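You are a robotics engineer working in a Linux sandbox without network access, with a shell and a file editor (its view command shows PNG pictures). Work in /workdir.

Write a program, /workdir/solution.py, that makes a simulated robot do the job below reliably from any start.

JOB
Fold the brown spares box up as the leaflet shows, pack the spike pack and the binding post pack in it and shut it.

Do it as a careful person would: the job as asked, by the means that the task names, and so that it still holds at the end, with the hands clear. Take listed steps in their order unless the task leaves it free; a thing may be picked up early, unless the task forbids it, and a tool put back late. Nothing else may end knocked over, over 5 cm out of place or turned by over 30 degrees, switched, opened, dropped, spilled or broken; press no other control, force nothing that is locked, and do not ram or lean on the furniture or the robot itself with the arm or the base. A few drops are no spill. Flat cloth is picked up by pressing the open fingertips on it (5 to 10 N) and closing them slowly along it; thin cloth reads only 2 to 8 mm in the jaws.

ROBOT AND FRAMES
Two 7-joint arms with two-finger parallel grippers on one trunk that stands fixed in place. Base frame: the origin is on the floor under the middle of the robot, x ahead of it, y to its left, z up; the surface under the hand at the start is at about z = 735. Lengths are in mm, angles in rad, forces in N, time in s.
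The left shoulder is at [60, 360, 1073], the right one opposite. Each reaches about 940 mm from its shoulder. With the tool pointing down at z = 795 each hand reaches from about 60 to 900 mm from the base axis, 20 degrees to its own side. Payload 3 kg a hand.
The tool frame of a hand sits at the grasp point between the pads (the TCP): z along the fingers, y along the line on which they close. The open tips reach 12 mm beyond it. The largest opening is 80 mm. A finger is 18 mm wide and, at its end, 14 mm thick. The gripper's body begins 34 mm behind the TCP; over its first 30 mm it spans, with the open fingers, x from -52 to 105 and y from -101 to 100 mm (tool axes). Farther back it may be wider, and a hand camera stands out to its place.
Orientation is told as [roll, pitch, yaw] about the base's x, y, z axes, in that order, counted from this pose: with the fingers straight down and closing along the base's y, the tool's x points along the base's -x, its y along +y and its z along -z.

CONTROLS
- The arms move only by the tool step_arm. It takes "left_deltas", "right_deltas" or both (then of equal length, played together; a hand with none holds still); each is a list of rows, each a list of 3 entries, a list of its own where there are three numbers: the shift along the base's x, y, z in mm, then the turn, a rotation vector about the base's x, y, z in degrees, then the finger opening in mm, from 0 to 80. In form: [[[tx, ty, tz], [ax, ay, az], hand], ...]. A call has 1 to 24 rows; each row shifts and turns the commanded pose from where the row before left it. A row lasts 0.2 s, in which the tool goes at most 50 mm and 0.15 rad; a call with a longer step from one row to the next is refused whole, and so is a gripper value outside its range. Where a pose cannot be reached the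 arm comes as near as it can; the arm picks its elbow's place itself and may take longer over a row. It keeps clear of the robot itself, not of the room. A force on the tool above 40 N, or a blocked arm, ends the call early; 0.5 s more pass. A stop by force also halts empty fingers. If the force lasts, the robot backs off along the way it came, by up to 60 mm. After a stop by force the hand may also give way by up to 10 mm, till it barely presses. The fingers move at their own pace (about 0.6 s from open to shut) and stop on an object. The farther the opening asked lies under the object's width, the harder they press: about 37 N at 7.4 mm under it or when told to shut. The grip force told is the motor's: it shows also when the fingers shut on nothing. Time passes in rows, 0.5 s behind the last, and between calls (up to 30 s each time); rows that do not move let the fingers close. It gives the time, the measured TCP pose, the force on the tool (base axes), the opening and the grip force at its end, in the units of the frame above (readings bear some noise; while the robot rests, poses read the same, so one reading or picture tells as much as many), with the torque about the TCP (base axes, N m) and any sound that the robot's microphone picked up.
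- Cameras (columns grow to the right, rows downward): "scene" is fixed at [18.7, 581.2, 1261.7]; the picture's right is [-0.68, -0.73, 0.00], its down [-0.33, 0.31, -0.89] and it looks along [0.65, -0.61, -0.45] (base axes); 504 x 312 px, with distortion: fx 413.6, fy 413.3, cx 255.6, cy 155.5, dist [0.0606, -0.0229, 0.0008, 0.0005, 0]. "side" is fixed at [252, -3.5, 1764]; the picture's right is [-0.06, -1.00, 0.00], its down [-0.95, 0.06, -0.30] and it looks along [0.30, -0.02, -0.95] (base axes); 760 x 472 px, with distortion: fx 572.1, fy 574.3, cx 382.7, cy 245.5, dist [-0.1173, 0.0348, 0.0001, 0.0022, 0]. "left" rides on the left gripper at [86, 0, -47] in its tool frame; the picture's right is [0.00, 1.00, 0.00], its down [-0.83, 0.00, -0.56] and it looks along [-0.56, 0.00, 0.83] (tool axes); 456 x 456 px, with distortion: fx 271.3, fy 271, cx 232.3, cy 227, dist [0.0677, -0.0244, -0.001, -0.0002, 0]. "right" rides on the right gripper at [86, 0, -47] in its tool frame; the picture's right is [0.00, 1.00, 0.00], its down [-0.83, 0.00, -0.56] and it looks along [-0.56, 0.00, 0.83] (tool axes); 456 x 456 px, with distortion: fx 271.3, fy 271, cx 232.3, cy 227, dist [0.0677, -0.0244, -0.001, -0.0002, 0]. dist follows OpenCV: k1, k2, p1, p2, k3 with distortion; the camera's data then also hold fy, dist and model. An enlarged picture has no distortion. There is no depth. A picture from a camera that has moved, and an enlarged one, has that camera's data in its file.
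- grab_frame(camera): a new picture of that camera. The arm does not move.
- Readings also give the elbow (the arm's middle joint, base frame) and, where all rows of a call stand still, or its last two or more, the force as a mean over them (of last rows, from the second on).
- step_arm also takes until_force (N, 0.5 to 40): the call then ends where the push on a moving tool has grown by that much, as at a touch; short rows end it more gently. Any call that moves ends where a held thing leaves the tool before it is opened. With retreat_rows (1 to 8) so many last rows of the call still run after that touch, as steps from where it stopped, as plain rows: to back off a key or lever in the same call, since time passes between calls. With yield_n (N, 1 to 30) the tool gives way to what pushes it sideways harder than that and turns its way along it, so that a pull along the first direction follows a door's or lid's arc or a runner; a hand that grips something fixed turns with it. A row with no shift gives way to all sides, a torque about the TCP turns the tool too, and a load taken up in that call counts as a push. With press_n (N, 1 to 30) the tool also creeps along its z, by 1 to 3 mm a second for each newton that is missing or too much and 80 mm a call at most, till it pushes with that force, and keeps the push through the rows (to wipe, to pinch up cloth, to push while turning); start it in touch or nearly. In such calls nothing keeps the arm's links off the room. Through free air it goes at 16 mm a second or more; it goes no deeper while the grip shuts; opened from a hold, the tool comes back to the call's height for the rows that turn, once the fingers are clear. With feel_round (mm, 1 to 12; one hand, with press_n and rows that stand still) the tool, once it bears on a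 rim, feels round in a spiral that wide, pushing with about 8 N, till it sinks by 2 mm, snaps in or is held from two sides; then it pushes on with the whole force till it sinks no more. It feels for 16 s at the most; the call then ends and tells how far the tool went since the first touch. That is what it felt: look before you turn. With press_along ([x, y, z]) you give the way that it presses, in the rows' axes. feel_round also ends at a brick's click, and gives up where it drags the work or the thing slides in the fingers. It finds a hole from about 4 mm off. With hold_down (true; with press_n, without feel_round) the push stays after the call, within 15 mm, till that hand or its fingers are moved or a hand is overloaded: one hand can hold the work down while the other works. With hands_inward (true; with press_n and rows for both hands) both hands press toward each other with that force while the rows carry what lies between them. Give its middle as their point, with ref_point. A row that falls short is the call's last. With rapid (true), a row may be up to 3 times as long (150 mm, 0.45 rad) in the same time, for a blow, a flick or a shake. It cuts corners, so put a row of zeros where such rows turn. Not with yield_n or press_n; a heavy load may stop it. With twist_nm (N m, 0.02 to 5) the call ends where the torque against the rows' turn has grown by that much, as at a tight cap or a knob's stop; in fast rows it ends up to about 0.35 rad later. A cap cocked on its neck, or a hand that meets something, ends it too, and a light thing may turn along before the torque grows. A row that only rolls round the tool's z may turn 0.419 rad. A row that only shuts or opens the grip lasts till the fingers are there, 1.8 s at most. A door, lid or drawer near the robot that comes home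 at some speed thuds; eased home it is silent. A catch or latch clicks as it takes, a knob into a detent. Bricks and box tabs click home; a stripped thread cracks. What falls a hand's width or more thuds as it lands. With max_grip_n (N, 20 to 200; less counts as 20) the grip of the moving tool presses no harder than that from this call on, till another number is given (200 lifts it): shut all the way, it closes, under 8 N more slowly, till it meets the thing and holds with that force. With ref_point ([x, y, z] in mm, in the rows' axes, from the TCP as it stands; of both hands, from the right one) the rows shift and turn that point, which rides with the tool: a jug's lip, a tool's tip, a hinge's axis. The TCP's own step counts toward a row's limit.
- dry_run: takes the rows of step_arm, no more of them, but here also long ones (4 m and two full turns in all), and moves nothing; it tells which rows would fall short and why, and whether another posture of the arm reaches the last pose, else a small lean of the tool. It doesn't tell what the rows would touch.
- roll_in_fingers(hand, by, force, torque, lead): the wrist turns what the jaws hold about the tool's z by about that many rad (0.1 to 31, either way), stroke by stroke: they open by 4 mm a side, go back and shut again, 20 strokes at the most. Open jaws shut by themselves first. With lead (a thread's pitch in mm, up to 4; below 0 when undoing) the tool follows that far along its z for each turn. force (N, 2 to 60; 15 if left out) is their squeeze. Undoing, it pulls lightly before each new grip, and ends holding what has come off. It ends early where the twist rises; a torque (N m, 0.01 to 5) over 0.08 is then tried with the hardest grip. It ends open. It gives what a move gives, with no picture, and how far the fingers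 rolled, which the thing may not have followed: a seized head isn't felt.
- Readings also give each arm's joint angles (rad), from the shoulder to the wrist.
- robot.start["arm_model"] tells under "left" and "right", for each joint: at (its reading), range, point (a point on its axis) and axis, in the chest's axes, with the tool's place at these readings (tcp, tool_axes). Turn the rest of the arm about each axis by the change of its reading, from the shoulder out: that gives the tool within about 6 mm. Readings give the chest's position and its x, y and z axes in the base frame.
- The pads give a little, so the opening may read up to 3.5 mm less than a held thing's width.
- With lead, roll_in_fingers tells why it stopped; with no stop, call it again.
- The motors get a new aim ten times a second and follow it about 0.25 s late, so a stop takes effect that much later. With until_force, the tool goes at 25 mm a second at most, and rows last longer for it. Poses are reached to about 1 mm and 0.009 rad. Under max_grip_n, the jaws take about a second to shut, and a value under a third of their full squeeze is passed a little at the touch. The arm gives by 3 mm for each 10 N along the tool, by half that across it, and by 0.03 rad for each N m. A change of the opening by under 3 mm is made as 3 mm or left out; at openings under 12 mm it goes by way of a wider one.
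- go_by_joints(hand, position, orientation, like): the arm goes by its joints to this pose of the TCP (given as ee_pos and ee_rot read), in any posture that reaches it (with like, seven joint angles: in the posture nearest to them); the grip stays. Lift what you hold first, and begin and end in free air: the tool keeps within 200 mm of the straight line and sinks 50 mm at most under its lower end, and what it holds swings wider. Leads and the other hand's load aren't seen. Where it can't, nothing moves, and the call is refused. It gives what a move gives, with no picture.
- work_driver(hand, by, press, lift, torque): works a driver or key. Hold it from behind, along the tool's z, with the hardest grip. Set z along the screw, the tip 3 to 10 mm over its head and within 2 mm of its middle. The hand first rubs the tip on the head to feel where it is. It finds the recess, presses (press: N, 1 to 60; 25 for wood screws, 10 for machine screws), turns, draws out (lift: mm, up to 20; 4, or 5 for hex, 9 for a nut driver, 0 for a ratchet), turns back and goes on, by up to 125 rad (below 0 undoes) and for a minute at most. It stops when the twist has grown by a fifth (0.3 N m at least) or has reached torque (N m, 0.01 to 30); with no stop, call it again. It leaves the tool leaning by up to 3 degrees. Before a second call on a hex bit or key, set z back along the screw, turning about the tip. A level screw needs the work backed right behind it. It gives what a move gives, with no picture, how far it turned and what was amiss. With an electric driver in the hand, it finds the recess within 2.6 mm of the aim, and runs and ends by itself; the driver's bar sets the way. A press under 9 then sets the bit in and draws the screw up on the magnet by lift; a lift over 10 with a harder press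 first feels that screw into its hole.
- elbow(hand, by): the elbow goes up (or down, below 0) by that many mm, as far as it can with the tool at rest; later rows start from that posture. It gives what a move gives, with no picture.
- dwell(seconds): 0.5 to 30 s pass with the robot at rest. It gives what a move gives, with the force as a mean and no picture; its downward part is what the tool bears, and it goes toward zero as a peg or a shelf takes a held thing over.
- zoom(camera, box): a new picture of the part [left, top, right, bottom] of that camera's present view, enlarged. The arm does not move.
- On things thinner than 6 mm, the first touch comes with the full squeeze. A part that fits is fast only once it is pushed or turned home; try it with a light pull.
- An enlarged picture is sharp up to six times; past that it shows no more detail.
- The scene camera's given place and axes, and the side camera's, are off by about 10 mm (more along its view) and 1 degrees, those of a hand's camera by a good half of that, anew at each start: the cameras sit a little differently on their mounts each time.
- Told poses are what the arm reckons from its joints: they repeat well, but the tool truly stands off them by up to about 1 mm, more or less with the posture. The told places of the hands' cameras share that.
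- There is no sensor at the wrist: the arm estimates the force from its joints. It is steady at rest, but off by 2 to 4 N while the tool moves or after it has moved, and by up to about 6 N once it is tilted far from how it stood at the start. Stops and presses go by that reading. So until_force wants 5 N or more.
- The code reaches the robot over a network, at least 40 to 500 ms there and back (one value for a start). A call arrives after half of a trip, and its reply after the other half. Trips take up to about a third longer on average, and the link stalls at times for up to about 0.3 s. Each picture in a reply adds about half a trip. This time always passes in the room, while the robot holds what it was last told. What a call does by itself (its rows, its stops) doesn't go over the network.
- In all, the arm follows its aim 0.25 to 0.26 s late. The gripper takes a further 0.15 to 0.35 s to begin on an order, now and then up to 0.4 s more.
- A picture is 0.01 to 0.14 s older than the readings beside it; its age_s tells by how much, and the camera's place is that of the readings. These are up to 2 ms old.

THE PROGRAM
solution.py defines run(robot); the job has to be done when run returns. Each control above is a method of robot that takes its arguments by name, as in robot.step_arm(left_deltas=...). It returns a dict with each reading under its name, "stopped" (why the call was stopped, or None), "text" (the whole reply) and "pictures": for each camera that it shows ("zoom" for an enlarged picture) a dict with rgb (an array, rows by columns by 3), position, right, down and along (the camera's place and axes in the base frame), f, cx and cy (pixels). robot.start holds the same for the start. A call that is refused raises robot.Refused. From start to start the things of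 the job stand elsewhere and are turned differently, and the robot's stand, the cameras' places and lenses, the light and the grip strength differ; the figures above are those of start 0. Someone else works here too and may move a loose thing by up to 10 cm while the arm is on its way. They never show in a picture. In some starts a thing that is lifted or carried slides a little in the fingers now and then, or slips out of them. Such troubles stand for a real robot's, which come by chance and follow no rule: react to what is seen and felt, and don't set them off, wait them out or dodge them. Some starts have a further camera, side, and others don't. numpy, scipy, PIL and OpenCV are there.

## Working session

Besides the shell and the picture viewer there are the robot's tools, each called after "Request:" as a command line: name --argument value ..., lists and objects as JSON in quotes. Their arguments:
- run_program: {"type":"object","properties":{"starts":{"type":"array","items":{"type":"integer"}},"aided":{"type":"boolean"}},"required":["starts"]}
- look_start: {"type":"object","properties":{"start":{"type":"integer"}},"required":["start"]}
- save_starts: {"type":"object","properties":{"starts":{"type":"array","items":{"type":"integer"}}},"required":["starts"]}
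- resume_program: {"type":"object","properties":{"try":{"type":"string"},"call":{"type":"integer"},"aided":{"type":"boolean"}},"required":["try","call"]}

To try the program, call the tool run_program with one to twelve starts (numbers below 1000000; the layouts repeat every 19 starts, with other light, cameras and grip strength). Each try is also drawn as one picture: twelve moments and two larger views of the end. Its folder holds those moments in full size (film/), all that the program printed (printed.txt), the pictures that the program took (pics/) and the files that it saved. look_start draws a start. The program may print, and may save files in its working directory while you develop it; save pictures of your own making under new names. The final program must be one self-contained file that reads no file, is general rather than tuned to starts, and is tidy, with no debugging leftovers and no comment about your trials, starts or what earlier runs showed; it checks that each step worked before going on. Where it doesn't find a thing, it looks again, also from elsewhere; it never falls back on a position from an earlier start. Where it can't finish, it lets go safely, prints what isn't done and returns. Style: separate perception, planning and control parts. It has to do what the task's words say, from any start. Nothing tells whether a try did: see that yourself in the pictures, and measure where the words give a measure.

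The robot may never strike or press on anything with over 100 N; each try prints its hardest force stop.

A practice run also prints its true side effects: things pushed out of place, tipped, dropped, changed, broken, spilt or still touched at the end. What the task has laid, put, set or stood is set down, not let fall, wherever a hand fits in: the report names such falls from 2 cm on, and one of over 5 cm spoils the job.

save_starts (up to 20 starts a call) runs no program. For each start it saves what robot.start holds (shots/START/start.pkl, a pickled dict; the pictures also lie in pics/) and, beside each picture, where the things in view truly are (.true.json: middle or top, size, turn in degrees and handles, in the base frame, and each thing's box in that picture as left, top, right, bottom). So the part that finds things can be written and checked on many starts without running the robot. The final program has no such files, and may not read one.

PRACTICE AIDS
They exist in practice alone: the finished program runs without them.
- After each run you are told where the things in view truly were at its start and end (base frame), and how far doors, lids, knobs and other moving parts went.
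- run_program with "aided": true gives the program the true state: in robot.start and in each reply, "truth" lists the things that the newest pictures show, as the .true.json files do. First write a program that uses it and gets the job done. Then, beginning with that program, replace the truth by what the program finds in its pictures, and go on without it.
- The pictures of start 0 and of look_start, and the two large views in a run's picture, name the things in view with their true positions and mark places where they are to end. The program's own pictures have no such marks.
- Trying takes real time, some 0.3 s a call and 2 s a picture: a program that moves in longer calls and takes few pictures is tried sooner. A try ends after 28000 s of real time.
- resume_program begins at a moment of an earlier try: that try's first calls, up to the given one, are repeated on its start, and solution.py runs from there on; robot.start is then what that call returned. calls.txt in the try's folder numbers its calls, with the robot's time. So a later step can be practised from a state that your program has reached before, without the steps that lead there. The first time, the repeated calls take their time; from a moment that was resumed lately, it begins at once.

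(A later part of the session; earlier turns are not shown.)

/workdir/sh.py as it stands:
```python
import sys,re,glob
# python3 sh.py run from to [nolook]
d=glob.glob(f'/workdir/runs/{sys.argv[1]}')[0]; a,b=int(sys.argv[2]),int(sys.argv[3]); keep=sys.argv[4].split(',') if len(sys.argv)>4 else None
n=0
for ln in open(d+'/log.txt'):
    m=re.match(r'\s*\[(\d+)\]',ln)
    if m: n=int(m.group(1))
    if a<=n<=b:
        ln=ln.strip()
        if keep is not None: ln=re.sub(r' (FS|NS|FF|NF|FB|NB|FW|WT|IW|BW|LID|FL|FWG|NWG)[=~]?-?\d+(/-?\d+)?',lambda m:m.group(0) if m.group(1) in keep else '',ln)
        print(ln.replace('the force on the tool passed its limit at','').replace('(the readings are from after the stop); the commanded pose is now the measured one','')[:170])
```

```bash
cd /workdir && python3 sh.py 066_start4 393 430 BW,LID,FL | grep -v "pack" | cut -c1-120| sed -e 's/ | box / |/'; grep -h "LOOK l" runs/066_start6/log.txt | tail -6 | sed -E 's/ (FS|NS|FF|NF|FB|NB|FW|WT|IW)[=~]?-?[0-9]+(\/-?[0-9]+)?//g'; python3 sh.py 066_start1 376 432 BW,LID,FL | cut -c1-120| sed -e 's/ | box / |/'
```

```text
[393] LOOK r at 493 -138 -0.5 err -0.9 1.2 -0.1 q 0.99 FL56/57
[393] end of step at 493 -138 -0.5 err -0.9 1.2 -0.1 q  FL56/57
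==== 7 raise the back wall call 393
[394] 772s L(0,-133,3.5) F2,-0,4 w80 g0 | FL=57 |493 -139 -0.3
[395] 773s L(0,-133,90.2) F3,-0,-2 w80 g0 | FL=57 |493 -139 -0.3
[396] 775s L(-0,80,129.2) F1,-0,-0 w45 g0 | FL=57 |493 -139 -0.3
[397] LOOK l at 493 -138 -0.4 err -0.8 1.0 -0.1 q 0.98 FL57/57
[398] 777s L(-1,81,65.8) F2,-1,-2 w40 g0 | FL=57 |493 -139 -0.3
[399] 778s L(-0,81,56.2) F2,1,3 w39 g0 | FL=57 |493 -140 -0.3
[400] 782s R(-1,-317,44.9) F-1,-1,-0 w50 g0 | FL=57 |493 -140 -0.3
[401] 783s R(-1,-304,18.6) F1,-3,1 w50 g0 | FL=57 |493 -140 -0.3
[402] 787s R(-1,-306,19.1) F-1,-4,2 w3 g22 | FL=75 |494 -138 -0.2
[403] 792s R(-2,-205,188.1) F-0,-3,0 w3 g23 | LID=23 FL=55 |493 -136 -0.2
[404] 794s R(-2,-160,210.6) F0,-3,2 w3 g22 | LID=24 FL=52 |494 -137 -0.0
[405] 800s L(-0,80,57.1) F2,2,6 w39 g0 R(-1,-160,210.4) F1,-3,1 w3 g22 | LID=24 FL=52 |494 -137 -0.2
[406] 803s R(-1,-260,142.8) F-1,0,1 w3 g22 | LID=13 FL=54 |493 -137 -0.4
[407] 805s R(-1,-260,142.5) F-1,0,1 w40 g0 | LID=10 FL=54 |493 -137 -0.4
[408] 806s R(-1,-260,202.8) F2,-1,0 w40 g0 | LID=9 FL=54 |493 -137 -0.4
[409] 810s R(-1,-318,68.6) F2,-1,2 w40 g0 | LID=9 FL=54 |493 -137 -0.2
[410] 815s R(-2,-153,186.8) F1,-0,0 w40 g0 | BW=56 LID=21 FL=55 |494 -137 -0.2
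[411] 818s R(-1,-34,141.6) F1,-1,2 w40 g0 | BW=90 LID=34 FL=55 |494 -138 -0.2
[412] 819s R(-1,-34,141.4) F1,-1,2 w40 g0 | BW=90 LID=34 FL=55 |494 -138 -0.2
[413] 823s L(-0,80,56.9) F2,1,5 w39 g0 R(-1,-34,141.4) F1,-1,2 w40 g0 | BW=90 LID=34 FL=55 |494 -138 -0.2
[414] 828s R(-2,-244,133.1) F-0,-1,1 w40 g0 | BW~90 LID=14 FL=56 |494 -138 -0.2
[415] 829s R(-2,-371,170.7) F1,-1,1 w40 g0 | BW=36 LID=14 FL=56 |494 -138 -0.2
[416] 831s L(-0,80,58.0) F2,0,-0 w64 g0 | BW=36 LID=14 FL=56 |494 -138 -0.2
[417] 832s L(-0,80,91.9) F1,0,-2 w64 g0 | BW=36 LID=14 FL=56 |494 -138 -0.2
[418] 833s L(0,80,110.7) F2,-0,-1 w64 g0 | BW=36 LID=14 FL=56 |494 -138 -0.2
[419] 834s L(-2,189,199.8) F2,1,-1 w80 g0 | BW=36 LID=14 FL=56 |494 -138 -0.2
[420] LOOK l at 493 -137 -0.6 err -1.1 0.6 -0.3 q 0.90 BW23/36 LID32/14 FL57/56
[421] 836s L(0,79,130.1) F2,-0,-1 w51 g0 | BW=36 LID=14 FL=56 |494 -138 -0.2
[422] LOOK l at 493 -137 -0.6 err -0.9 0.5 -0.4 q 1.00 BW23/36 LID32/14 FL57/56
[423] 838s L(-1,80,65.9) F1,-0,-1 w41 g0 | BW=36 LID=14 FL=56 |494 -138 -0.2
[424] 839s L(-1,81,56.4) F2,1,4 w41 g0 | BW=36 LID=14 FL=56 |494 -138 -0.2
[425] 841s R(-3,-317,68.6) F2,0,2 w40 g0 | BW~36 LID=14 FL=56 |494 -138 -0.2
[426] 846s R(-2,-151,185.9) F0,-1,-0 w40 g0 | BW=60 LID=19 FL=56 |494 -138 -0.2
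[427] 850s R(-1,-33,141.5) F-2,-2,4 w40 g0 | BW=90 LID=35 FL=56 |494 -138 -0.2
[428] 851s R(-1,-33,141.5) F-2,-2,3 w40 g1 | BW=90 LID=35 FL=56 |494 -138 -0.2
[429] 854s L(-0,81,56.2) F3,1,4 w41 g0 R(-1,-33,141.5) F-2,-2,3 w40 g0 | BW=90 LID=35 FL=56 |494 -138 -0.2
[430] 859s R(-2,-243,133.0) F-0,-2,-0 w40 g0 | BW~90 LID=15 FL=60 |494 -138 -0.2
  [434] LOOK l at 588 -69 0.0 err 0.6 -0.9 -0.1 q 1.00 BW23/36 LID33/16 FL55/55 FWG94/95 NWG95/97
  [448] LOOK l at 588 -69 0.0 err 0.7 -1.3 0.0 q 0.84 BW23/37 LID34/16 FL55/55 FWG94/95 NWG95/97
  [450] LOOK l at 588 -69 -0.1 err 1.1 -1.0 -0.1 q 1.00 BW23/37 LID34/16 FL55/55 FWG94/95 NWG95/97
  [464] LOOK l at 588 -70 0.1 err 1.3 -0.9 -0.0 q 0.84 BW22/36 LID35/15 FL55/55 FWG94/95 NWG95/97
  [466] LOOK l at 588 -69 0.0 err 1.3 -0.3 -0.1 q 1.00 BW22/36 LID35/15 FL55/55 FWG94/95 NWG95/97
  [480] LOOK l at 588 -69 0.1 err 1.2 -0.8 -0.1 q 0.82 BW23/36 LID34/16 FL55/55 FWG94/95 NWG95/97
[376] 887s R(1,-368,169.7) F1,-1,0 w40 g0 | BW=42 LID=16 FL=-36 |639 -12 0.1
[377] 889s L(1,81,56.6) F-2,2,-2 w64 g0 | BW=42 LID=16 FL=-36 |639 -12 0.1
[378] 891s L(1,82,90.7) F-2,2,-2 w64 g0 | BW=42 LID=16 FL=-36 |639 -12 0.1
[379] 892s L(1,82,111.0) F-1,2,-1 w64 g0 | BW=42 LID=16 FL=-36 |639 -12 0.1
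[380] 893s L(-0,191,200.5) F-2,0,-2 w80 g0 | BW~42 LID=16 FL=-36 |639 -12 0.2
[381] LOOK l at 639 -11 0.3 err 0.1 0.5 0.1 q 0.85 BW35/42 LID23/16 FL55/-36
pack 381 spike [762. 176.   0.] miss 1.8 ([762.0, 175.0, 746.0], 0.0)
[381] end of step at 639 -11 0.3 err 0.1 0.5 0.1 q  BW35/42 LID23/16 FL55/-36
==== 8 pack the two packs call 381
[382] 898s L(-9,200,109.8) F-2,0,-0 w74 g0 | BW~42 LID=16 FL=-36 |639 -12 0.2
pack 383 bindi [630. 188.   1.] miss 1.1 ([632.0, 188.0, 746.0], 0.0)
[384] 899s L(-8,199,55.4) F-3,2,-2 w74 g0 | BW~42 LID=16 FL=-36 |639 -12 0.2
pack 385 bindi [631. 189.   0.] miss 0.8 ([632.0, 188.0, 746.0], 0.0)
[386] 901s L(-8,201,35.9) F-2,1,-0 w74 g0 | BW~42 LID=16 FL=-36 |639 -12 0.2
[387] 903s L(-8,200,5.9) F-2,1,-0 w74 g0 | BW~42 LID=16 FL=-36 |639 -12 0.2
[388] 906s L(-7,200,6.1) F-1,1,-0 w48 g21 | BW~42 LID=16 FL=-36 |639 -12 0.2
[389] 908s L(-8,200,76.0) F-2,0,-2 w48 g21 | BW~42 LID=16 FL=-36 |639 -12 0.2
[390] 911s L(32,21,75.1) F-3,2,-0 w48 g20 | BW=42 LID~16 FL=-36 |639 -12 0.1
[391] 912s L(31,21,27.5) F-3,1,-1 w48 g21 | BW=42 LID~16 FL=-36 |639 -12 0.1
[392] 914s L(31,21,9.4) F-2,0,0 w48 g21 | BW=42 LID~16 FL=-36 |639 -12 0.1
[393] 916s L(31,21,8.3) F-3,0,-1 w58 g0 | BW=42 LID~16 FL=-36 |639 -12 0.1
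[394] 918s L(30,21,105.9) F-3,0,-1 w58 g0 | BW=42 LID~16 FL=-36 |639 -12 0.1
[395] 919s L(30,21,110.1) F-3,-0,-1 w58 g0 | BW=42 LID~16 FL=-36 |639 -12 0.1
[396] 921s L(1,41,149.8) F-2,1,-0 w80 g0 | BW=42 LID~16 FL=-36 |639 -12 0.1
[397] LOOK l at 640 -11 0.4 err 0.2 1.3 0.3 q 0.96 BW38/42 LID20/16 FL55/-36
pack 397 bindi [670.  10. -89.] miss 1.8 ([671.0, 9.0, 749.0], -90.0)
[398] 925s L(123,187,110.7) F-3,1,-1 w70 g0 | BW~42 LID=16 FL=-36 |639 -12 0.0
pack 399 spike [761. 176.   0.] miss 1.2 ([762.0, 175.0, 746.0], 0.0)
[400] 927s L(122,188,54.3) F-2,1,-2 w70 g0 | BW~42 LID=16 FL=-36 |639 -12 0.0
pack 401 spike [761. 176.   1.] miss 0.9 ([762.0, 175.0, 746.0], 0.0)
[402] 929s L(122,188,37.2) F-3,1,-2 w70 g0 | BW~42 LID=16 FL=-36 |639 -12 0.0
[403] 931s L(122,189,5.1) F-2,1,0 w70 g0 | BW~42 LID=16 FL=-36 |639 -12 0.0
[404] 934s L(122,189,5.4) F-2,1,0 w44 g21 | BW~42 LID=16 FL=-36 |639 -12 0.0
[405] 935s L(121,189,75.0) F-2,1,-2 w44 g21 | BW~42 LID=16 FL=-36 |639 -12 0.0
[406] 939s L(-30,-34,75.9) F-2,2,-2 w44 g21 | BW=42 LID=16 FL=-36 |639 -12 0.1
[407] 940s L(-30,-34,27.8) F-2,2,-1 w44 g22 | BW=42 LID=16 FL=-36 |639 -12 0.1
[408] 942s L(-30,-34,8.5) F-3,2,1 w44 g21 | BW=42 LID=16 FL=-36 |639 -12 0.1
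[409] 944s L(-30,-34,7.6) F-2,0,0 w54 g0 | BW=42 LID=16 FL=-36 |639 -12 0.1
[410] 946s L(-31,-34,105.7) F-3,0,-1 w54 g0 | BW=42 LID=16 FL=-36 |639 -12 0.1
[411] 947s L(-31,-34,109.7) F-2,1,-1 w54 g0 | BW=42 LID=16 FL=-36 |639 -12 0.1
[412] 948s L(-0,41,150.4) F-3,0,-2 w80 g0 | BW=42 LID=16 FL=-36 |639 -12 0.1
[413] LOOK l at 640 -11 0.4 err 0.2 1.3 0.3 q 0.96 BW39/42 LID19/16 FL55/-36
pack 413 bindi [670.  11. -89.] miss 1.6 ([671.0, 9.0, 749.0], -90.0)
pack 413 spike [609. -47.  90.] miss 1.9 ([609.0, -47.0, 749.0], -90.0)
[413] end of step at 640 -11 0.4 err 0.2 1.3 0.3 q  BW39/42 LID19/16 FL55/-36
==== 9 shut the lid call 413
[414] 951s L(0,80,129.8) F-2,0,-1 w40 g0 | BW=42 LID=16 FL=-36 |639 -12 0.1
[415] LOOK l at 640 -11 0.3 err 0.3 1.4 0.2 q 1.00 BW39/42 LID19/16 FL55/-36
[416] 953s L(-0,81,66.1) F-3,-0,-1 w40 g0 | BW=42 LID=16 FL=-36 |639 -12 0.1
[417] 955s L(0,82,56.6) F-1,0,3 w40 g0 | BW=42 LID=16 FL=-36 |639 -12 0.1
[418] 957s R(3,-317,69.4) F1,-1,1 w40 g0 | BW~42 LID=16 FL=-36 |639 -12 0.0
[419] 963s R(2,-149,186.1) F0,0,-1 w40 g0 | BW=66 LID=21 FL=-36 |639 -12 0.1
[420] 967s R(2,-30,143.6) F2,-0,6 w40 g0 | BW=90 LID=36 FL=-87 |639 -12 0.1
[421] 968s L(-0,83,89.2) F-3,1,-2 w40 g0 | BW=90 LID=36 FL=-88 |639 -12 0.1
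[422] 969s L(1,160,168.5) F-3,-0,-2 w40 g0 | BW=90 LID=37 FL=-89 |639 -13 0.1
[423] LOOK l at 639 -11 0.3 err 0.5 1.2 0.2 q 0.91 BW90/90 LID34/37 FL55/-89
[424] 972s R(2,-5,107.3) F0,-2,1 w40 g0 | BW=90 LID=58 FL=-51 |639 -13 0.1
[425] 974s R(2,3,91.6) F1,-2,1 w40 g0 | BW=90 LID=67 FL=-50 |638 -8 0.7
[426] 977s R(18,-12,81.9) F1,1,2 w71 g0 | BW=86 LID=78 FL=-50 |624 -19 -4.8
[427] 979s R(17,-14,69.9) F-1,5,16 w69 g0 | BW=88 LID=94 FL=-50 |626 -57 -6.2
[428] LOOK l at 626 -57 -6.2 err 0.3 0.9 0.2 q 0.92 BW88/88 LID72/94 FL55/-50
[429] 984s R(17,-16,74.7) F-3,-0,11 w70 g0 | BW=88 LID=95 FL=-66 |610 -100 -10.9
!! stopped in row 19 (right hand):  40 N 
PRINT shutting the lid: stopped in row 19 (right hand):  40 N 
[430] 986s R(18,-17,106.9) F-1,-1,-0 w72 g0 | BW=83 LID=64 FL=-51 |610 -99 -10.9
[431] 987s L(-8,235,199.8) F-3,-0,-1 w80 g0 | BW=83 LID=64 FL=-51 |610 -99 -10.9
[432] LOOK l at 611 -98 -10.4 err 1.2 1.3 0.5 q 0.69 BW62/83 LID68/64 FL55/-51
pack 432 spike [ 573. -129.   78.] miss 4.0 ([574.0, -127.0, 749.0], 79.0)
```

```bash
cd /workdir && wc -l src/*.py && ls runs | tail -20
```

```text
  206 src/a_model.py
  284 src/b_see.py
  446 src/c_plan.py
  156 src/d_ctl.py
  532 src/e_job.py
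   95 src/z_dev.py
 1719 total
057_start6
058_start6
059_start6
060_start6
061_start6
062_start6
063_start1
063_start12
063_start5
064_start0
064_start1
064_start4
064_start6
065_start0
065_start4
065_start6
066_start0
066_start1
066_start4
066_start6
```

```bash
cd /workdir && cat src/a_model.py src/b_see.py
```

```text
"""Fold the brown spares box up, pack the spike pack and the binding post pack in it, and shut it.

Parts: geometry, the model of the box, perception (hand cameras), planning (poses and paths),
control (rows for the arms) and the job (steps, each checked by a look or by feel).

Box frame: origin in the middle of the box's floor, on the bench; Y toward the front wall, Z up.
Lengths are in mm, angles in degrees, forces in N.
"""
import itertools
import math
import re
from collections import namedtuple
from contextlib import suppress
from functools import partial

import cv2
import numpy as np
from scipy.optimize import least_squares
from scipy.spatial.transform import Rotation

# ======================================================================== geometry

HANDS = ('left', 'right')
BENCH_Z = 735.0
SHOULDER = {'left': (60.0, 360.0), 'right': (60.0, -360.0)}
DOWN = np.diag([-1.0, 1.0, -1.0])
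UP = np.array([0.0, 0.0, 1.0])
TIP = 12.0
FINGER_HALF_WIDTH = 9.0


def vec(*values):
    return np.array(values, float)


def sin(degrees):
    return math.sin(math.radians(degrees))


def cos(degrees):
    return math.cos(math.radians(degrees))


def wrap(degrees, period=360.0):
    return (degrees + period / 2) % period - period / 2


def rot(axis, degrees):
    axis = np.eye(3)['xyz'.index(axis)] if isinstance(axis, str) else np.asarray(axis, float)
    return cv2.Rodrigues(axis / np.linalg.norm(axis) * math.radians(degrees))[0]


Pose = namedtuple('Pose', 'position axes grip', defaults=(None, None, None))


class Place(namedtuple('Place', 'x y yaw')):
    """Where a thing lies on the bench."""

    @property
    def axes(self):
        return rot('z', self.yaw)

    @property
    def origin(self):
        return vec(self.x, self.y, BENCH_Z)

    def to_base(self, points):
        return np.asarray(points, float) @ self.axes.T + self.origin

    def from_base(self, points):
        return (np.asarray(points, float) - self.origin) @ self.axes

    def carry(self, pose):
        """A tool pose that is given in this frame, in the base frame."""
        return Pose(None if pose.position is None else self.to_base(pose.position),
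                    None if pose.axes is None else self.axes @ pose.axes, pose.grip)

    def toward(self, other, share):
        return Place(*(vec(*self) + share * (vec(*other) - vec(*self))))


BASE = Place(0.0, 0.0, 0.0)


def rectangle(x0, x1, y0, y1):
    return [(x0, y0), (x1, y0), (x1, y1), (x0, y1)]


def cuboid(xs, ys, zs):
    return np.array(list(itertools.product(xs, ys, zs)), float)


# ======================================================================== the box and the packs

CARD = 3.0
SIDE_X, FRONT_Y, BACK_Y, EAR_Y, WING_X = 91.5, 86.7, -86.0, 83.0, 87.0
WALL, WALL_TOP, INNER_WALL, LID, FLAP, WING = 51.3, 7.0, 48.3, 163.0, 43.0, 43.6
LID_Y = -137.0
FLAP_Y = LID_Y - LID
PACK_SIZE = {'binding post pack': (78.0, 48.0, 22.0), 'spike pack': (70.0, 44.0, 22.0)}

Panel = namedtuple('Panel', 'parent hinge outward outlines')


def side_name(sx):
    return 'far side' if sx > 0 else 'near side'


def ear_name(sx, sy):
    return ('far' if sx > 0 else 'near') + (' front ear' if sy > 0 else ' back ear')


def wing_name(sx):
    return 'far wing' if sx > 0 else 'near wing'


def make_panels():
    """The flat blank: convex outlines, each panel hinged on one that is listed before it."""
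    top_y = FRONT_Y + WALL
    inner_y = top_y + WALL_TOP
    end_y = inner_y + INNER_WALL
    panels = {
        'floor': Panel(None, None, None, [rectangle(-SIDE_X, SIDE_X, BACK_Y, FRONT_Y)]),
        'front wall': Panel('floor', (0, FRONT_Y), (0, 1), [rectangle(-93, 93, FRONT_Y, top_y)]),
        'wall top': Panel('front wall', (0, top_y), (0, 1), [rectangle(-89, 89, top_y, inner_y)]),
        'inner wall': Panel('wall top', (0, inner_y), (0, 1), [rectangle(-86, 86, inner_y, end_y),
                                                               rectangle(34, 67, end_y, end_y + 3),
                                                               rectangle(-67, -34, end_y, end_y + 3)]),
        'back wall': Panel('floor', (0, BACK_Y), (0, -1), [rectangle(-92, 92, LID_Y, BACK_Y)]),
        'lid': Panel('back wall', (0, LID_Y), (0, -1), [rectangle(-88, 88, FLAP_Y, LID_Y)]),
        'flap': Panel('lid', (0, FLAP_Y), (0, -1),
                      [[(-82.5, FLAP_Y), (82.5, FLAP_Y), (70.5, FLAP_Y - FLAP), (-70.5, FLAP_Y - FLAP)]]),
    }
    ear = [(95, EAR_Y), (140.5, EAR_Y), (140.5, 122), (131.5, 143), (95, 143)]
    wing = [(WING_X, -145), (97, -147), (105, -152), (114, -163), (123, -177), (WING_X + WING, -192),
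            (WING_X + WING, -279), (WING_X, -295)]
    for sx in (1, -1):
        panels[side_name(sx)] = Panel('floor', (sx * SIDE_X, 0), (sx, 0),
                                      [rectangle(sx * SIDE_X, sx * (SIDE_X + WALL), -84, 84)])
        panels[wing_name(sx)] = Panel('lid', (sx * WING_X, 0), (sx, 0), [[(sx * x, y) for x, y in wing]])
        for sy in (1, -1):
            panels[ear_name(sx, sy)] = Panel(side_name(sx), (0, sy * EAR_Y), (0, sy),
                                             [[(sx * x, sy * y) for x, y in ear]])
    return panels


PANELS = make_panels()
CREASES = [name for name in PANELS if name != 'floor']


def panel_frames(folds):
    """For each panel the turn and shift that take it from the flat blank to these crease angles."""
    frames = {'floor': (np.eye(3), np.zeros(3))}
    for name in CREASES:
        panel = PANELS[name]
        turn = rot((panel.outward[1], -panel.outward[0], 0), folds[name])
        hinge = vec(*panel.hinge, CARD / 2)
        axes, shift = frames[panel.parent]
        frames[name] = (axes @ turn, axes @ (hinge - turn @ hinge) + shift)
    return frames


def panel_solids(place, folds):
    """The corners of each convex piece of card, in the base frame."""
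    for name, (axes, shift) in panel_frames(folds).items():
        for outline in PANELS[name].outlines:
            corners = vec(*[(x, y, z) for x, y in outline for z in (0, CARD)])
            yield place.to_base(corners @ axes.T + shift)


def make_rim_samples(spacing=4.0):
    """Points on both rims of every panel: panel number, point, direction of the rim, the two faces' normals."""
    rows = []
    for number, panel in enumerate(PANELS.values()):
        for outline in panel.outlines:
            corners = vec(*[(x, y, 0) for x, y in outline])
            for a, b in zip(corners, np.roll(corners, -1, axis=0)):
                length = np.linalg.norm(b - a)
                along = (b - a) / length
                cut = np.cross(along, UP)
                cut *= np.sign(cut @ (a - corners.mean(axis=0)))
                for s, face in itertools.product(np.arange(3.0, length - 2.9, spacing), (0, 1)):
                    rows.append((number, a + s * along + face * CARD * UP, along, cut, (2 * face - 1) * UP))
    return [np.array(column) for column in zip(*rows)]


RIM_PANEL, RIM_POINT, RIM_ALONG, RIM_CUT, RIM_FACE = make_rim_samples()


def rim_frames(place, folds, which):
    """The turn and shift, into the base frame, of the rim samples with these numbers."""
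    frames = panel_frames(folds)
    axes = place.axes @ np.array([frames[name][0] for name in PANELS])
    shifts = place.to_base([frames[name][1] for name in PANELS])
    return axes[RIM_PANEL[which]], shifts[RIM_PANEL[which]]


def turned(axes, vectors):
    return np.einsum('nij,nj->ni', axes, vectors)


def rim_points(place, folds, which):
    axes, shifts = rim_frames(place, folds, which)
    return turned(axes, RIM_POINT[which]) + shifts


# ======================================================================== perception

CARD_TONE = 0.40
MAP_CELL = 4.0
MAP_X = np.arange(200.0, 1000.0, MAP_CELL)
MAP_Y = np.arange(-720.0, 620.0, MAP_CELL)


def hand_solids(opening, with_camera):
    """Boxes that cover a hand and its wrist, in the tool frame."""
    half = opening / 2
    solids = [cuboid((-33, 33), (-103, 103), (-115, -33)), cuboid((-54, -24), (-22, 22), (-80, -41)),
              cuboid((-62, 62), (-62, 62), (-330, -115))]
    for sign in (1, -1):
        solids += [cuboid((-12, 12), (sign * (half - 2), sign * (half + 18)), (-8, TIP + 2)),
                   cuboid((-13, 13), (sign * (half - 2), sign * (half + 30)), (-35, -8))]
    return solids + ([cuboid((30, 108), (-24, 24), (-115, -31))] if with_camera else [])


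class Camera:
    """What is learned about a hand camera: the error of its mount and the colour that grey has in it."""

    def __init__(self):
        self.mount = np.zeros(6)
        self.cast = None


class View:
    """One picture of a hand camera, freed of distortion and split into colours."""

    def __init__(self, camera, picture, robot_solids):
        self.camera = camera
        self.focal = vec(picture['f'], picture.get('fy', picture['f']))
        self.centre = vec(picture['cx'], picture['cy'])
        self.told_position = np.asarray(picture['position'], float)
        self.told_axes = np.column_stack([picture['right'], picture['down'], picture['along']])
        self.shape = picture['rgb'].shape[:2]
        matrix = vec((self.focal[0], 0, self.centre[0]), (0, self.focal[1], self.centre[1]), (0, 0, 1))
        maps = cv2.initUndistortRectifyMap(matrix, np.asarray(picture.get('dist', np.zeros(5)), float), None,
                                           matrix, self.shape[::-1], cv2.CV_32FC1)
        rgb = cv2.remap(picture['rgb'].astype(np.float32), *maps, cv2.INTER_LINEAR)
        inside = (maps[0] > 1) & (maps[0] < self.shape[1] - 2) & (maps[1] > 1) & (maps[1] < self.shape[0] - 2)
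        self.clear = inside & ~self.draw(robot_solids)
        self.classify(rgb)

    def classify(self, rgb):
        logs = np.log(cv2.GaussianBlur(rgb, (0, 0), 0.7) + 4)
        tones = logs[..., :1] - logs[..., 1:]
        if self.camera.cast is None:
            self.camera.cast = self.find_cast(tones[self.clear & (rgb[..., 1] > 50)])
        redness, tone = np.moveaxis(tones - self.camera.cast, 2, 0)
        self.warmth = rgb[..., 0] - rgb[..., 2] * math.exp(self.camera.cast[1])
        self.card = (tone > CARD_TONE) & (redness < np.minimum(0.6 * tone + 0.1, 1.0))
        self.bench = (np.abs(tone) < 0.15) & (np.abs(redness) < 0.1) & self.clear
        self.pack = {'binding post pack': (redness > np.clip(0.7 * tone, 0.45, 1.1)) & self.clear,
                     'spike pack': (redness < -0.3) & (tone < 0.3 + redness / 2) & self.clear}

    @staticmethod
    def find_cast(tones):
        """The bench is the least warm of the large plain areas."""
        plain = tones[np.abs(tones[:, 1]) < 0.3]
        cool = plain[np.abs(plain[:, 1] - np.percentile(plain[:, 1], 25)) < 0.07]
        return np.median(cool, axis=0)

    def pose(self, mount=None):
        mount = self.camera.mount if mount is None else mount
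        return (self.told_position + self.told_axes @ mount[:3],
                self.told_axes @ cv2.Rodrigues(np.radians(mount[3:]))[0])

    def local(self, points, mount=None):
        position, axes = self.pose(mount)
        return (points - position) @ axes

    def pixels(self, local):
        return self.centre + self.focal * local[..., :2] / np.maximum(local[..., 2:], 1.0)

    def project(self, points, mount=None):
        return self.pixels(self.local(points, mount))

    def on_level(self, pixels, z):
        """Where the rays through these pixels meet a level plane."""
        position, axes = self.pose()
        rays = np.column_stack([(pixels - self.centre) / self.focal, np.ones(len(pixels))]) @ axes.T
        return position + rays * ((z - position[2]) / np.minimum(rays[:, 2:], -1e-3))

    def draw(self, solids, near=8.0):
        """The pixels that these convex solids cover."""
        mask = np.zeros(self.shape, np.uint8)
        for solid in solids:
            local = self.local(solid)
            front, behind = local[local[:, 2] > near], local[local[:, 2] <= near]
            if len(front) == 0:
                continue
            cuts = [a + (b - a) * (near - a[2]) / (b[2] - a[2]) for a in front for b in behind]
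            pixels = self.pixels(np.vstack([front] + cuts))
            cv2.fillConvexPoly(mask, cv2.convexHull(np.round(pixels * 16).astype(np.int32)), 1, shift=4)
        return mask > 0

    @staticmethod
    def sample(image, pixels):
        pixels = pixels.astype(np.float32)
        return cv2.remap(image.astype(np.float32), pixels[..., 0], pixels[..., 1], cv2.INTER_LINEAR)

    def from_above(self, mask):
        """A mask laid onto the map of the bench; rows go along x."""
        cells = np.stack(np.meshgrid(MAP_X, MAP_Y, [BENCH_Z], indexing='ij'), axis=-1)[:, :, 0]
        local = self.local(cells)
        return (self.sample(mask, self.pixels(local)) > 0.5) & (local[..., 2] > 20)


Matches = namedtuple('Matches', 'view which normal pixel expected')


def match_outline(view, place, folds, reach):
    """Find the edge of the card near each point of the outline that the model shows in this view."""
    which = np.arange(len(RIM_POINT))
    axes, shifts = rim_frames(place, folds, which)
    points = turned(axes, RIM_POINT) + shifts
    sight = view.pose()[0] - points
    cut, face = turned(axes, RIM_CUT), turned(axes, RIM_FACE)
    local = view.local(points)
    pixel = view.pixels(local)
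    tangent = view.project(points + turned(axes, RIM_ALONG)) - pixel
    length = np.linalg.norm(tangent, axis=1) + 1e-9
    normal = np.column_stack([tangent[:, 1], -tangent[:, 0]]) / length[:, None]
    normal *= np.sign(np.sum(normal * (view.project(points + cut + face) - pixel), axis=1))[:, None]
    on_outline = (np.sum(sight * cut, axis=1) > 0) != (np.sum(sight * face, axis=1) > 0)
    keep = on_outline & (local[:, 2] > 30) & (length > 0.25) & np.all((pixel > 4) & (pixel < view.shape[0] - 5), axis=1)
    which, pixel, normal = which[keep], pixel[keep], normal[keep]
    if len(which) == 0:
        return Matches(view, which, normal, pixel, 0)

    def profile(image, steps):
        return view.sample(image, pixel[:, None] + normal[:, None] * np.asarray(steps, float)[:, None])

    covered = view.draw(panel_solids(place, folds))
    keep = ((profile(covered, (2, 3, 4, 5)).max(axis=1) < 0.5) & (profile(covered, (-3, -2)).min(axis=1) > 0.5)
            & (profile(view.clear, (-4, 0, 4)).min(axis=1) > 0.9))
    steps = np.arange(-reach - 3, reach + 4)
    card, warmth, clear = (profile(image, steps) for image in (view.card, view.warmth, view.clear))
    at = np.arange(3, len(steps) - 3)
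    is_edge = ((card[:, at - 2] > 0.5) & (card[:, at - 3] > 0.5) & (card[:, at + 2] < 0.5) & (card[:, at + 3] < 0.5)
               & (clear[:, at + 3] > 0.9))
    drop = np.where(is_edge, warmth[:, at - 1] - warmth[:, at + 1], 0) / (1 + (steps[at] / (1.5 * reach)) ** 2)
    best = at[drop.argmax(axis=1)]
    window = np.take_along_axis(warmth, best[:, None] + np.arange(-3, 4), axis=1)
    inner, outer = window[:, :2].mean(axis=1), window[:, -2:].mean(axis=1)
    share = np.clip((window[:, 2:5] - outer[:, None]) / np.maximum(inner - outer, 1)[:, None], -0.1, 1.1)
    offset = steps[best] + share.sum(axis=1) - 1.5
    found = keep & (drop.max(axis=1) > 0) & (inner - outer > 6)
    return Matches(view, which[found], normal[found], (pixel + normal * offset[:, None])[found], int(keep.sum()))


class BoxEstimate:
    """The place of the box and the angles of its creases, kept up to date from pictures."""

    def __init__(self):
        self.place = None
        self.folds = dict.fromkeys(CREASES, 0.0)
        self.doubt = dict.fromkeys(CREASES, 0.0)

    def expect(self, name, angle, doubt=3.0):
        self.folds[name], self.doubt[name] = angle, doubt

    def fit(self, views, reaches=(14, 7, 4, 3), cameras=()):
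        """Fit the place, the folded creases and the mounts of these cameras to the outline; tell the share that fits."""
        loose = [name for name in CREASES if self.doubt[name] > 0]
        prior = vec(*self.place, *[self.folds[name] for name in loose], *[0] * 6 * len(cameras))
        spread = vec(30, 30, 10, *[self.doubt[name] for name in loose], *(6, 6, 8, 0.8, 0.8, 0.8) * len(cameras))
        state = np.concatenate([prior[:3 + len(loose)]] + [camera.mount for camera in cameras])

        def unpack(x):
            mounts = dict(zip(cameras, x[3 + len(loose):].reshape(-1, 6)))
            return Place(*x[:3]), {**self.folds, **dict(zip(loose, x[3:]))}, mounts

        def misses(x):
            place, folds, mounts = unpack(x)
            return np.concatenate([np.sum(m.normal * (m.view.project(rim_points(place, folds, m.which),
                                                                     mounts.get(m.view.camera)) - m.pixel), axis=1)
                                   for m in matches])

        for reach in reaches:
            matches = [match_outline(view, *unpack(state)[:2], reach) for view in views]
            if sum(len(m.which) for m in matches) < 25:
                return 0.0
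            for scale in (reach / 2, reach / 4, reach / 6):
                miss = misses(state)
                slopes = np.column_stack([(misses(state + 0.01 * e) - miss) / 0.01 for e in np.eye(len(state))])
                weighted = slopes.T / (1 + (miss / scale) ** 2)
                state = state - np.linalg.solve(weighted @ slopes + np.diag(spread ** -2.0),
                                                weighted @ miss + (state - prior) / spread ** 2)
            for camera, mount in unpack(state)[2].items():
                camera.mount = mount
        self.place, self.folds, _ = unpack(state)
        return float(np.sum(np.abs(misses(state)) < 1.2) / max(sum(m.expected for m in matches), 60))

    def search(self, views, yaws):
        """Set the place to where the model's outline best covers the card seen anywhere on the bench."""
        card = np.any([view.from_above(view.card & view.clear) for view in views], axis=0)
        other = np.any([view.from_above(~view.card & view.clear) for view in views], axis=0)
        seen = np.where(other, -1, card).astype(np.float32)
        eye = np.mean([view.pose()[0] for view in views], axis=0)
        here = self.place or Place(eye[0], eye[1], 0)
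        half, best = 105, -np.inf
        for yaw in yaws:
            shape = np.zeros((2 * half + 1,) * 2, np.uint8)
            for solid in panel_solids(here._replace(yaw=yaw), self.folds):
                shadow = eye + (solid - eye) * (eye[2] - BENCH_Z) / np.maximum(eye[2] - solid[:, 2:], 30)
                cells = (shadow - here.origin)[:, 1::-1] / MAP_CELL + half
                cv2.fillConvexPoly(shape, cv2.convexHull(np.round(cells).astype(np.int32)), 1)
            pattern = 2.0 * shape - cv2.dilate(shape, np.ones((13, 13), np.uint8))
            score = cv2.filter2D(seen, -1, pattern.astype(np.float32), borderType=cv2.BORDER_CONSTANT)
            if score.max() > best:
                best = score.max()
                i, j = np.unravel_index(score.argmax(), score.shape)
                self.place = Place(MAP_X[i], MAP_Y[j], yaw)

    def mismatch(self, views, folds):
        """How many pixels disagree with the model at these crease angles."""
        solids = list(panel_solids(self.place, {**self.folds, **folds}))
        return sum(np.count_nonzero((view.draw(solids) != view.card) & view.clear) for view in views)

    def choose(self, views, options):
        """Take that set of crease angles which explains the pictures best."""
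        self.folds.update(min(options, key=lambda folds: self.mismatch(views, folds)))


Sighting = namedtuple('Sighting', 'place miss')


def find_pack(view, name, floor=0.0):
    """Where a pack lies flat, this high over the bench, and by how many mm its outline misses; None if not seen."""
    length, width, height = PACK_SIZE[name]
    corners = cuboid((-length / 2, length / 2), (-width / 2, width / 2), (floor, floor + height))
    directions = vec(*[(cos(a), sin(a)) for a in range(0, 360, 10)]).T
    mask = cv2.morphologyEx(view.pack[name].astype(np.uint8), cv2.MORPH_OPEN, np.ones((2, 2), np.uint8), anchor=(0, 0))
    mask &= view.pack[name]
    gap = int(view.focal[0] * 16 / (view.pose()[0][2] - BENCH_Z)) | 1
    count, labels = cv2.connectedComponents(cv2.dilate(mask, np.ones((gap, gap), np.uint8)))
    found = []
    for label in range(1, count):
        pixels = np.argwhere((labels == label) & (mask > 0))[:, ::-1].astype(float)
        if len(pixels) < 80:
            continue
        reach = (pixels @ directions).max(axis=0)
        x, y, _ = view.on_level(pixels.mean(axis=0, keepdims=True), BENCH_Z + floor + height)[0]

        def misses(place):
            return (view.project(Place(*place).to_base(corners)) @ directions).max(axis=0) - reach

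        fit = min((least_squares(misses, (x, y, yaw), loss='soft_l1') for yaw in (0, 45, 90, 135)),
                  key=lambda result: result.cost)
        place = Place(*fit.x[:2], wrap(fit.x[2], 180))
        miss = np.mean(np.abs(fit.fun)) * math.dist(view.pose()[0], place.origin) / view.focal[0]
        covered = view.draw([place.to_base(corners)])
        if miss < 7.5 and np.mean(mask[covered]) > 0.35 and np.mean(view.clear[covered]) > 0.97:
            found.append(Sighting(place, float(miss)))
    return min(found, key=lambda item: item.miss, default=None)


class Bench:
    """The front edge of the bench, and the things on it that are neither the box nor a pack."""

    def __init__(self, views, box_solids):
        bare = np.any([view.from_above(view.bench) for view in views], axis=0)
        seen = np.any([view.from_above(view.clear & ~view.card) for view in views], axis=0)
        middle = np.abs(MAP_Y) < 400
        share = bare[:, middle].sum(axis=1) / np.maximum(seen[:, middle].sum(axis=1), 30)
        span = 12
        rises = [share[i:i + span].mean() - share[max(i - span, 0):i].mean() for i in range(1, len(share) - span)]
        self.edge = float(MAP_X[1 + int(np.argmax(rises))] - MAP_CELL / 2)
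        covered = np.zeros_like(bare)
        for view in views:
            known = view.draw(box_solids) | np.any(list(view.pack.values()), axis=0)
            known = cv2.dilate(known.astype(np.uint8), np.ones((21, 21), np.uint8)) > 0
            covered |= view.from_above(view.clear & ~view.bench & ~known)
        things = covered & ~bare & (MAP_X > self.edge + 20)[:, None]
        things = cv2.morphologyEx(things.astype(np.uint8), cv2.MORPH_OPEN, np.ones((4, 4), np.uint8))
        self.distance = cv2.distanceTransform(1 - things, cv2.DIST_L2, 5) * MAP_CELL

    def room(self, points):
        """How far each of these points is from the nearest thing."""
        cells = np.round((points - (MAP_X[0], MAP_Y[0])) / MAP_CELL).astype(int)
        return self.distance[tuple(np.clip(cells, 0, np.array(self.distance.shape) - 1).T)]
```

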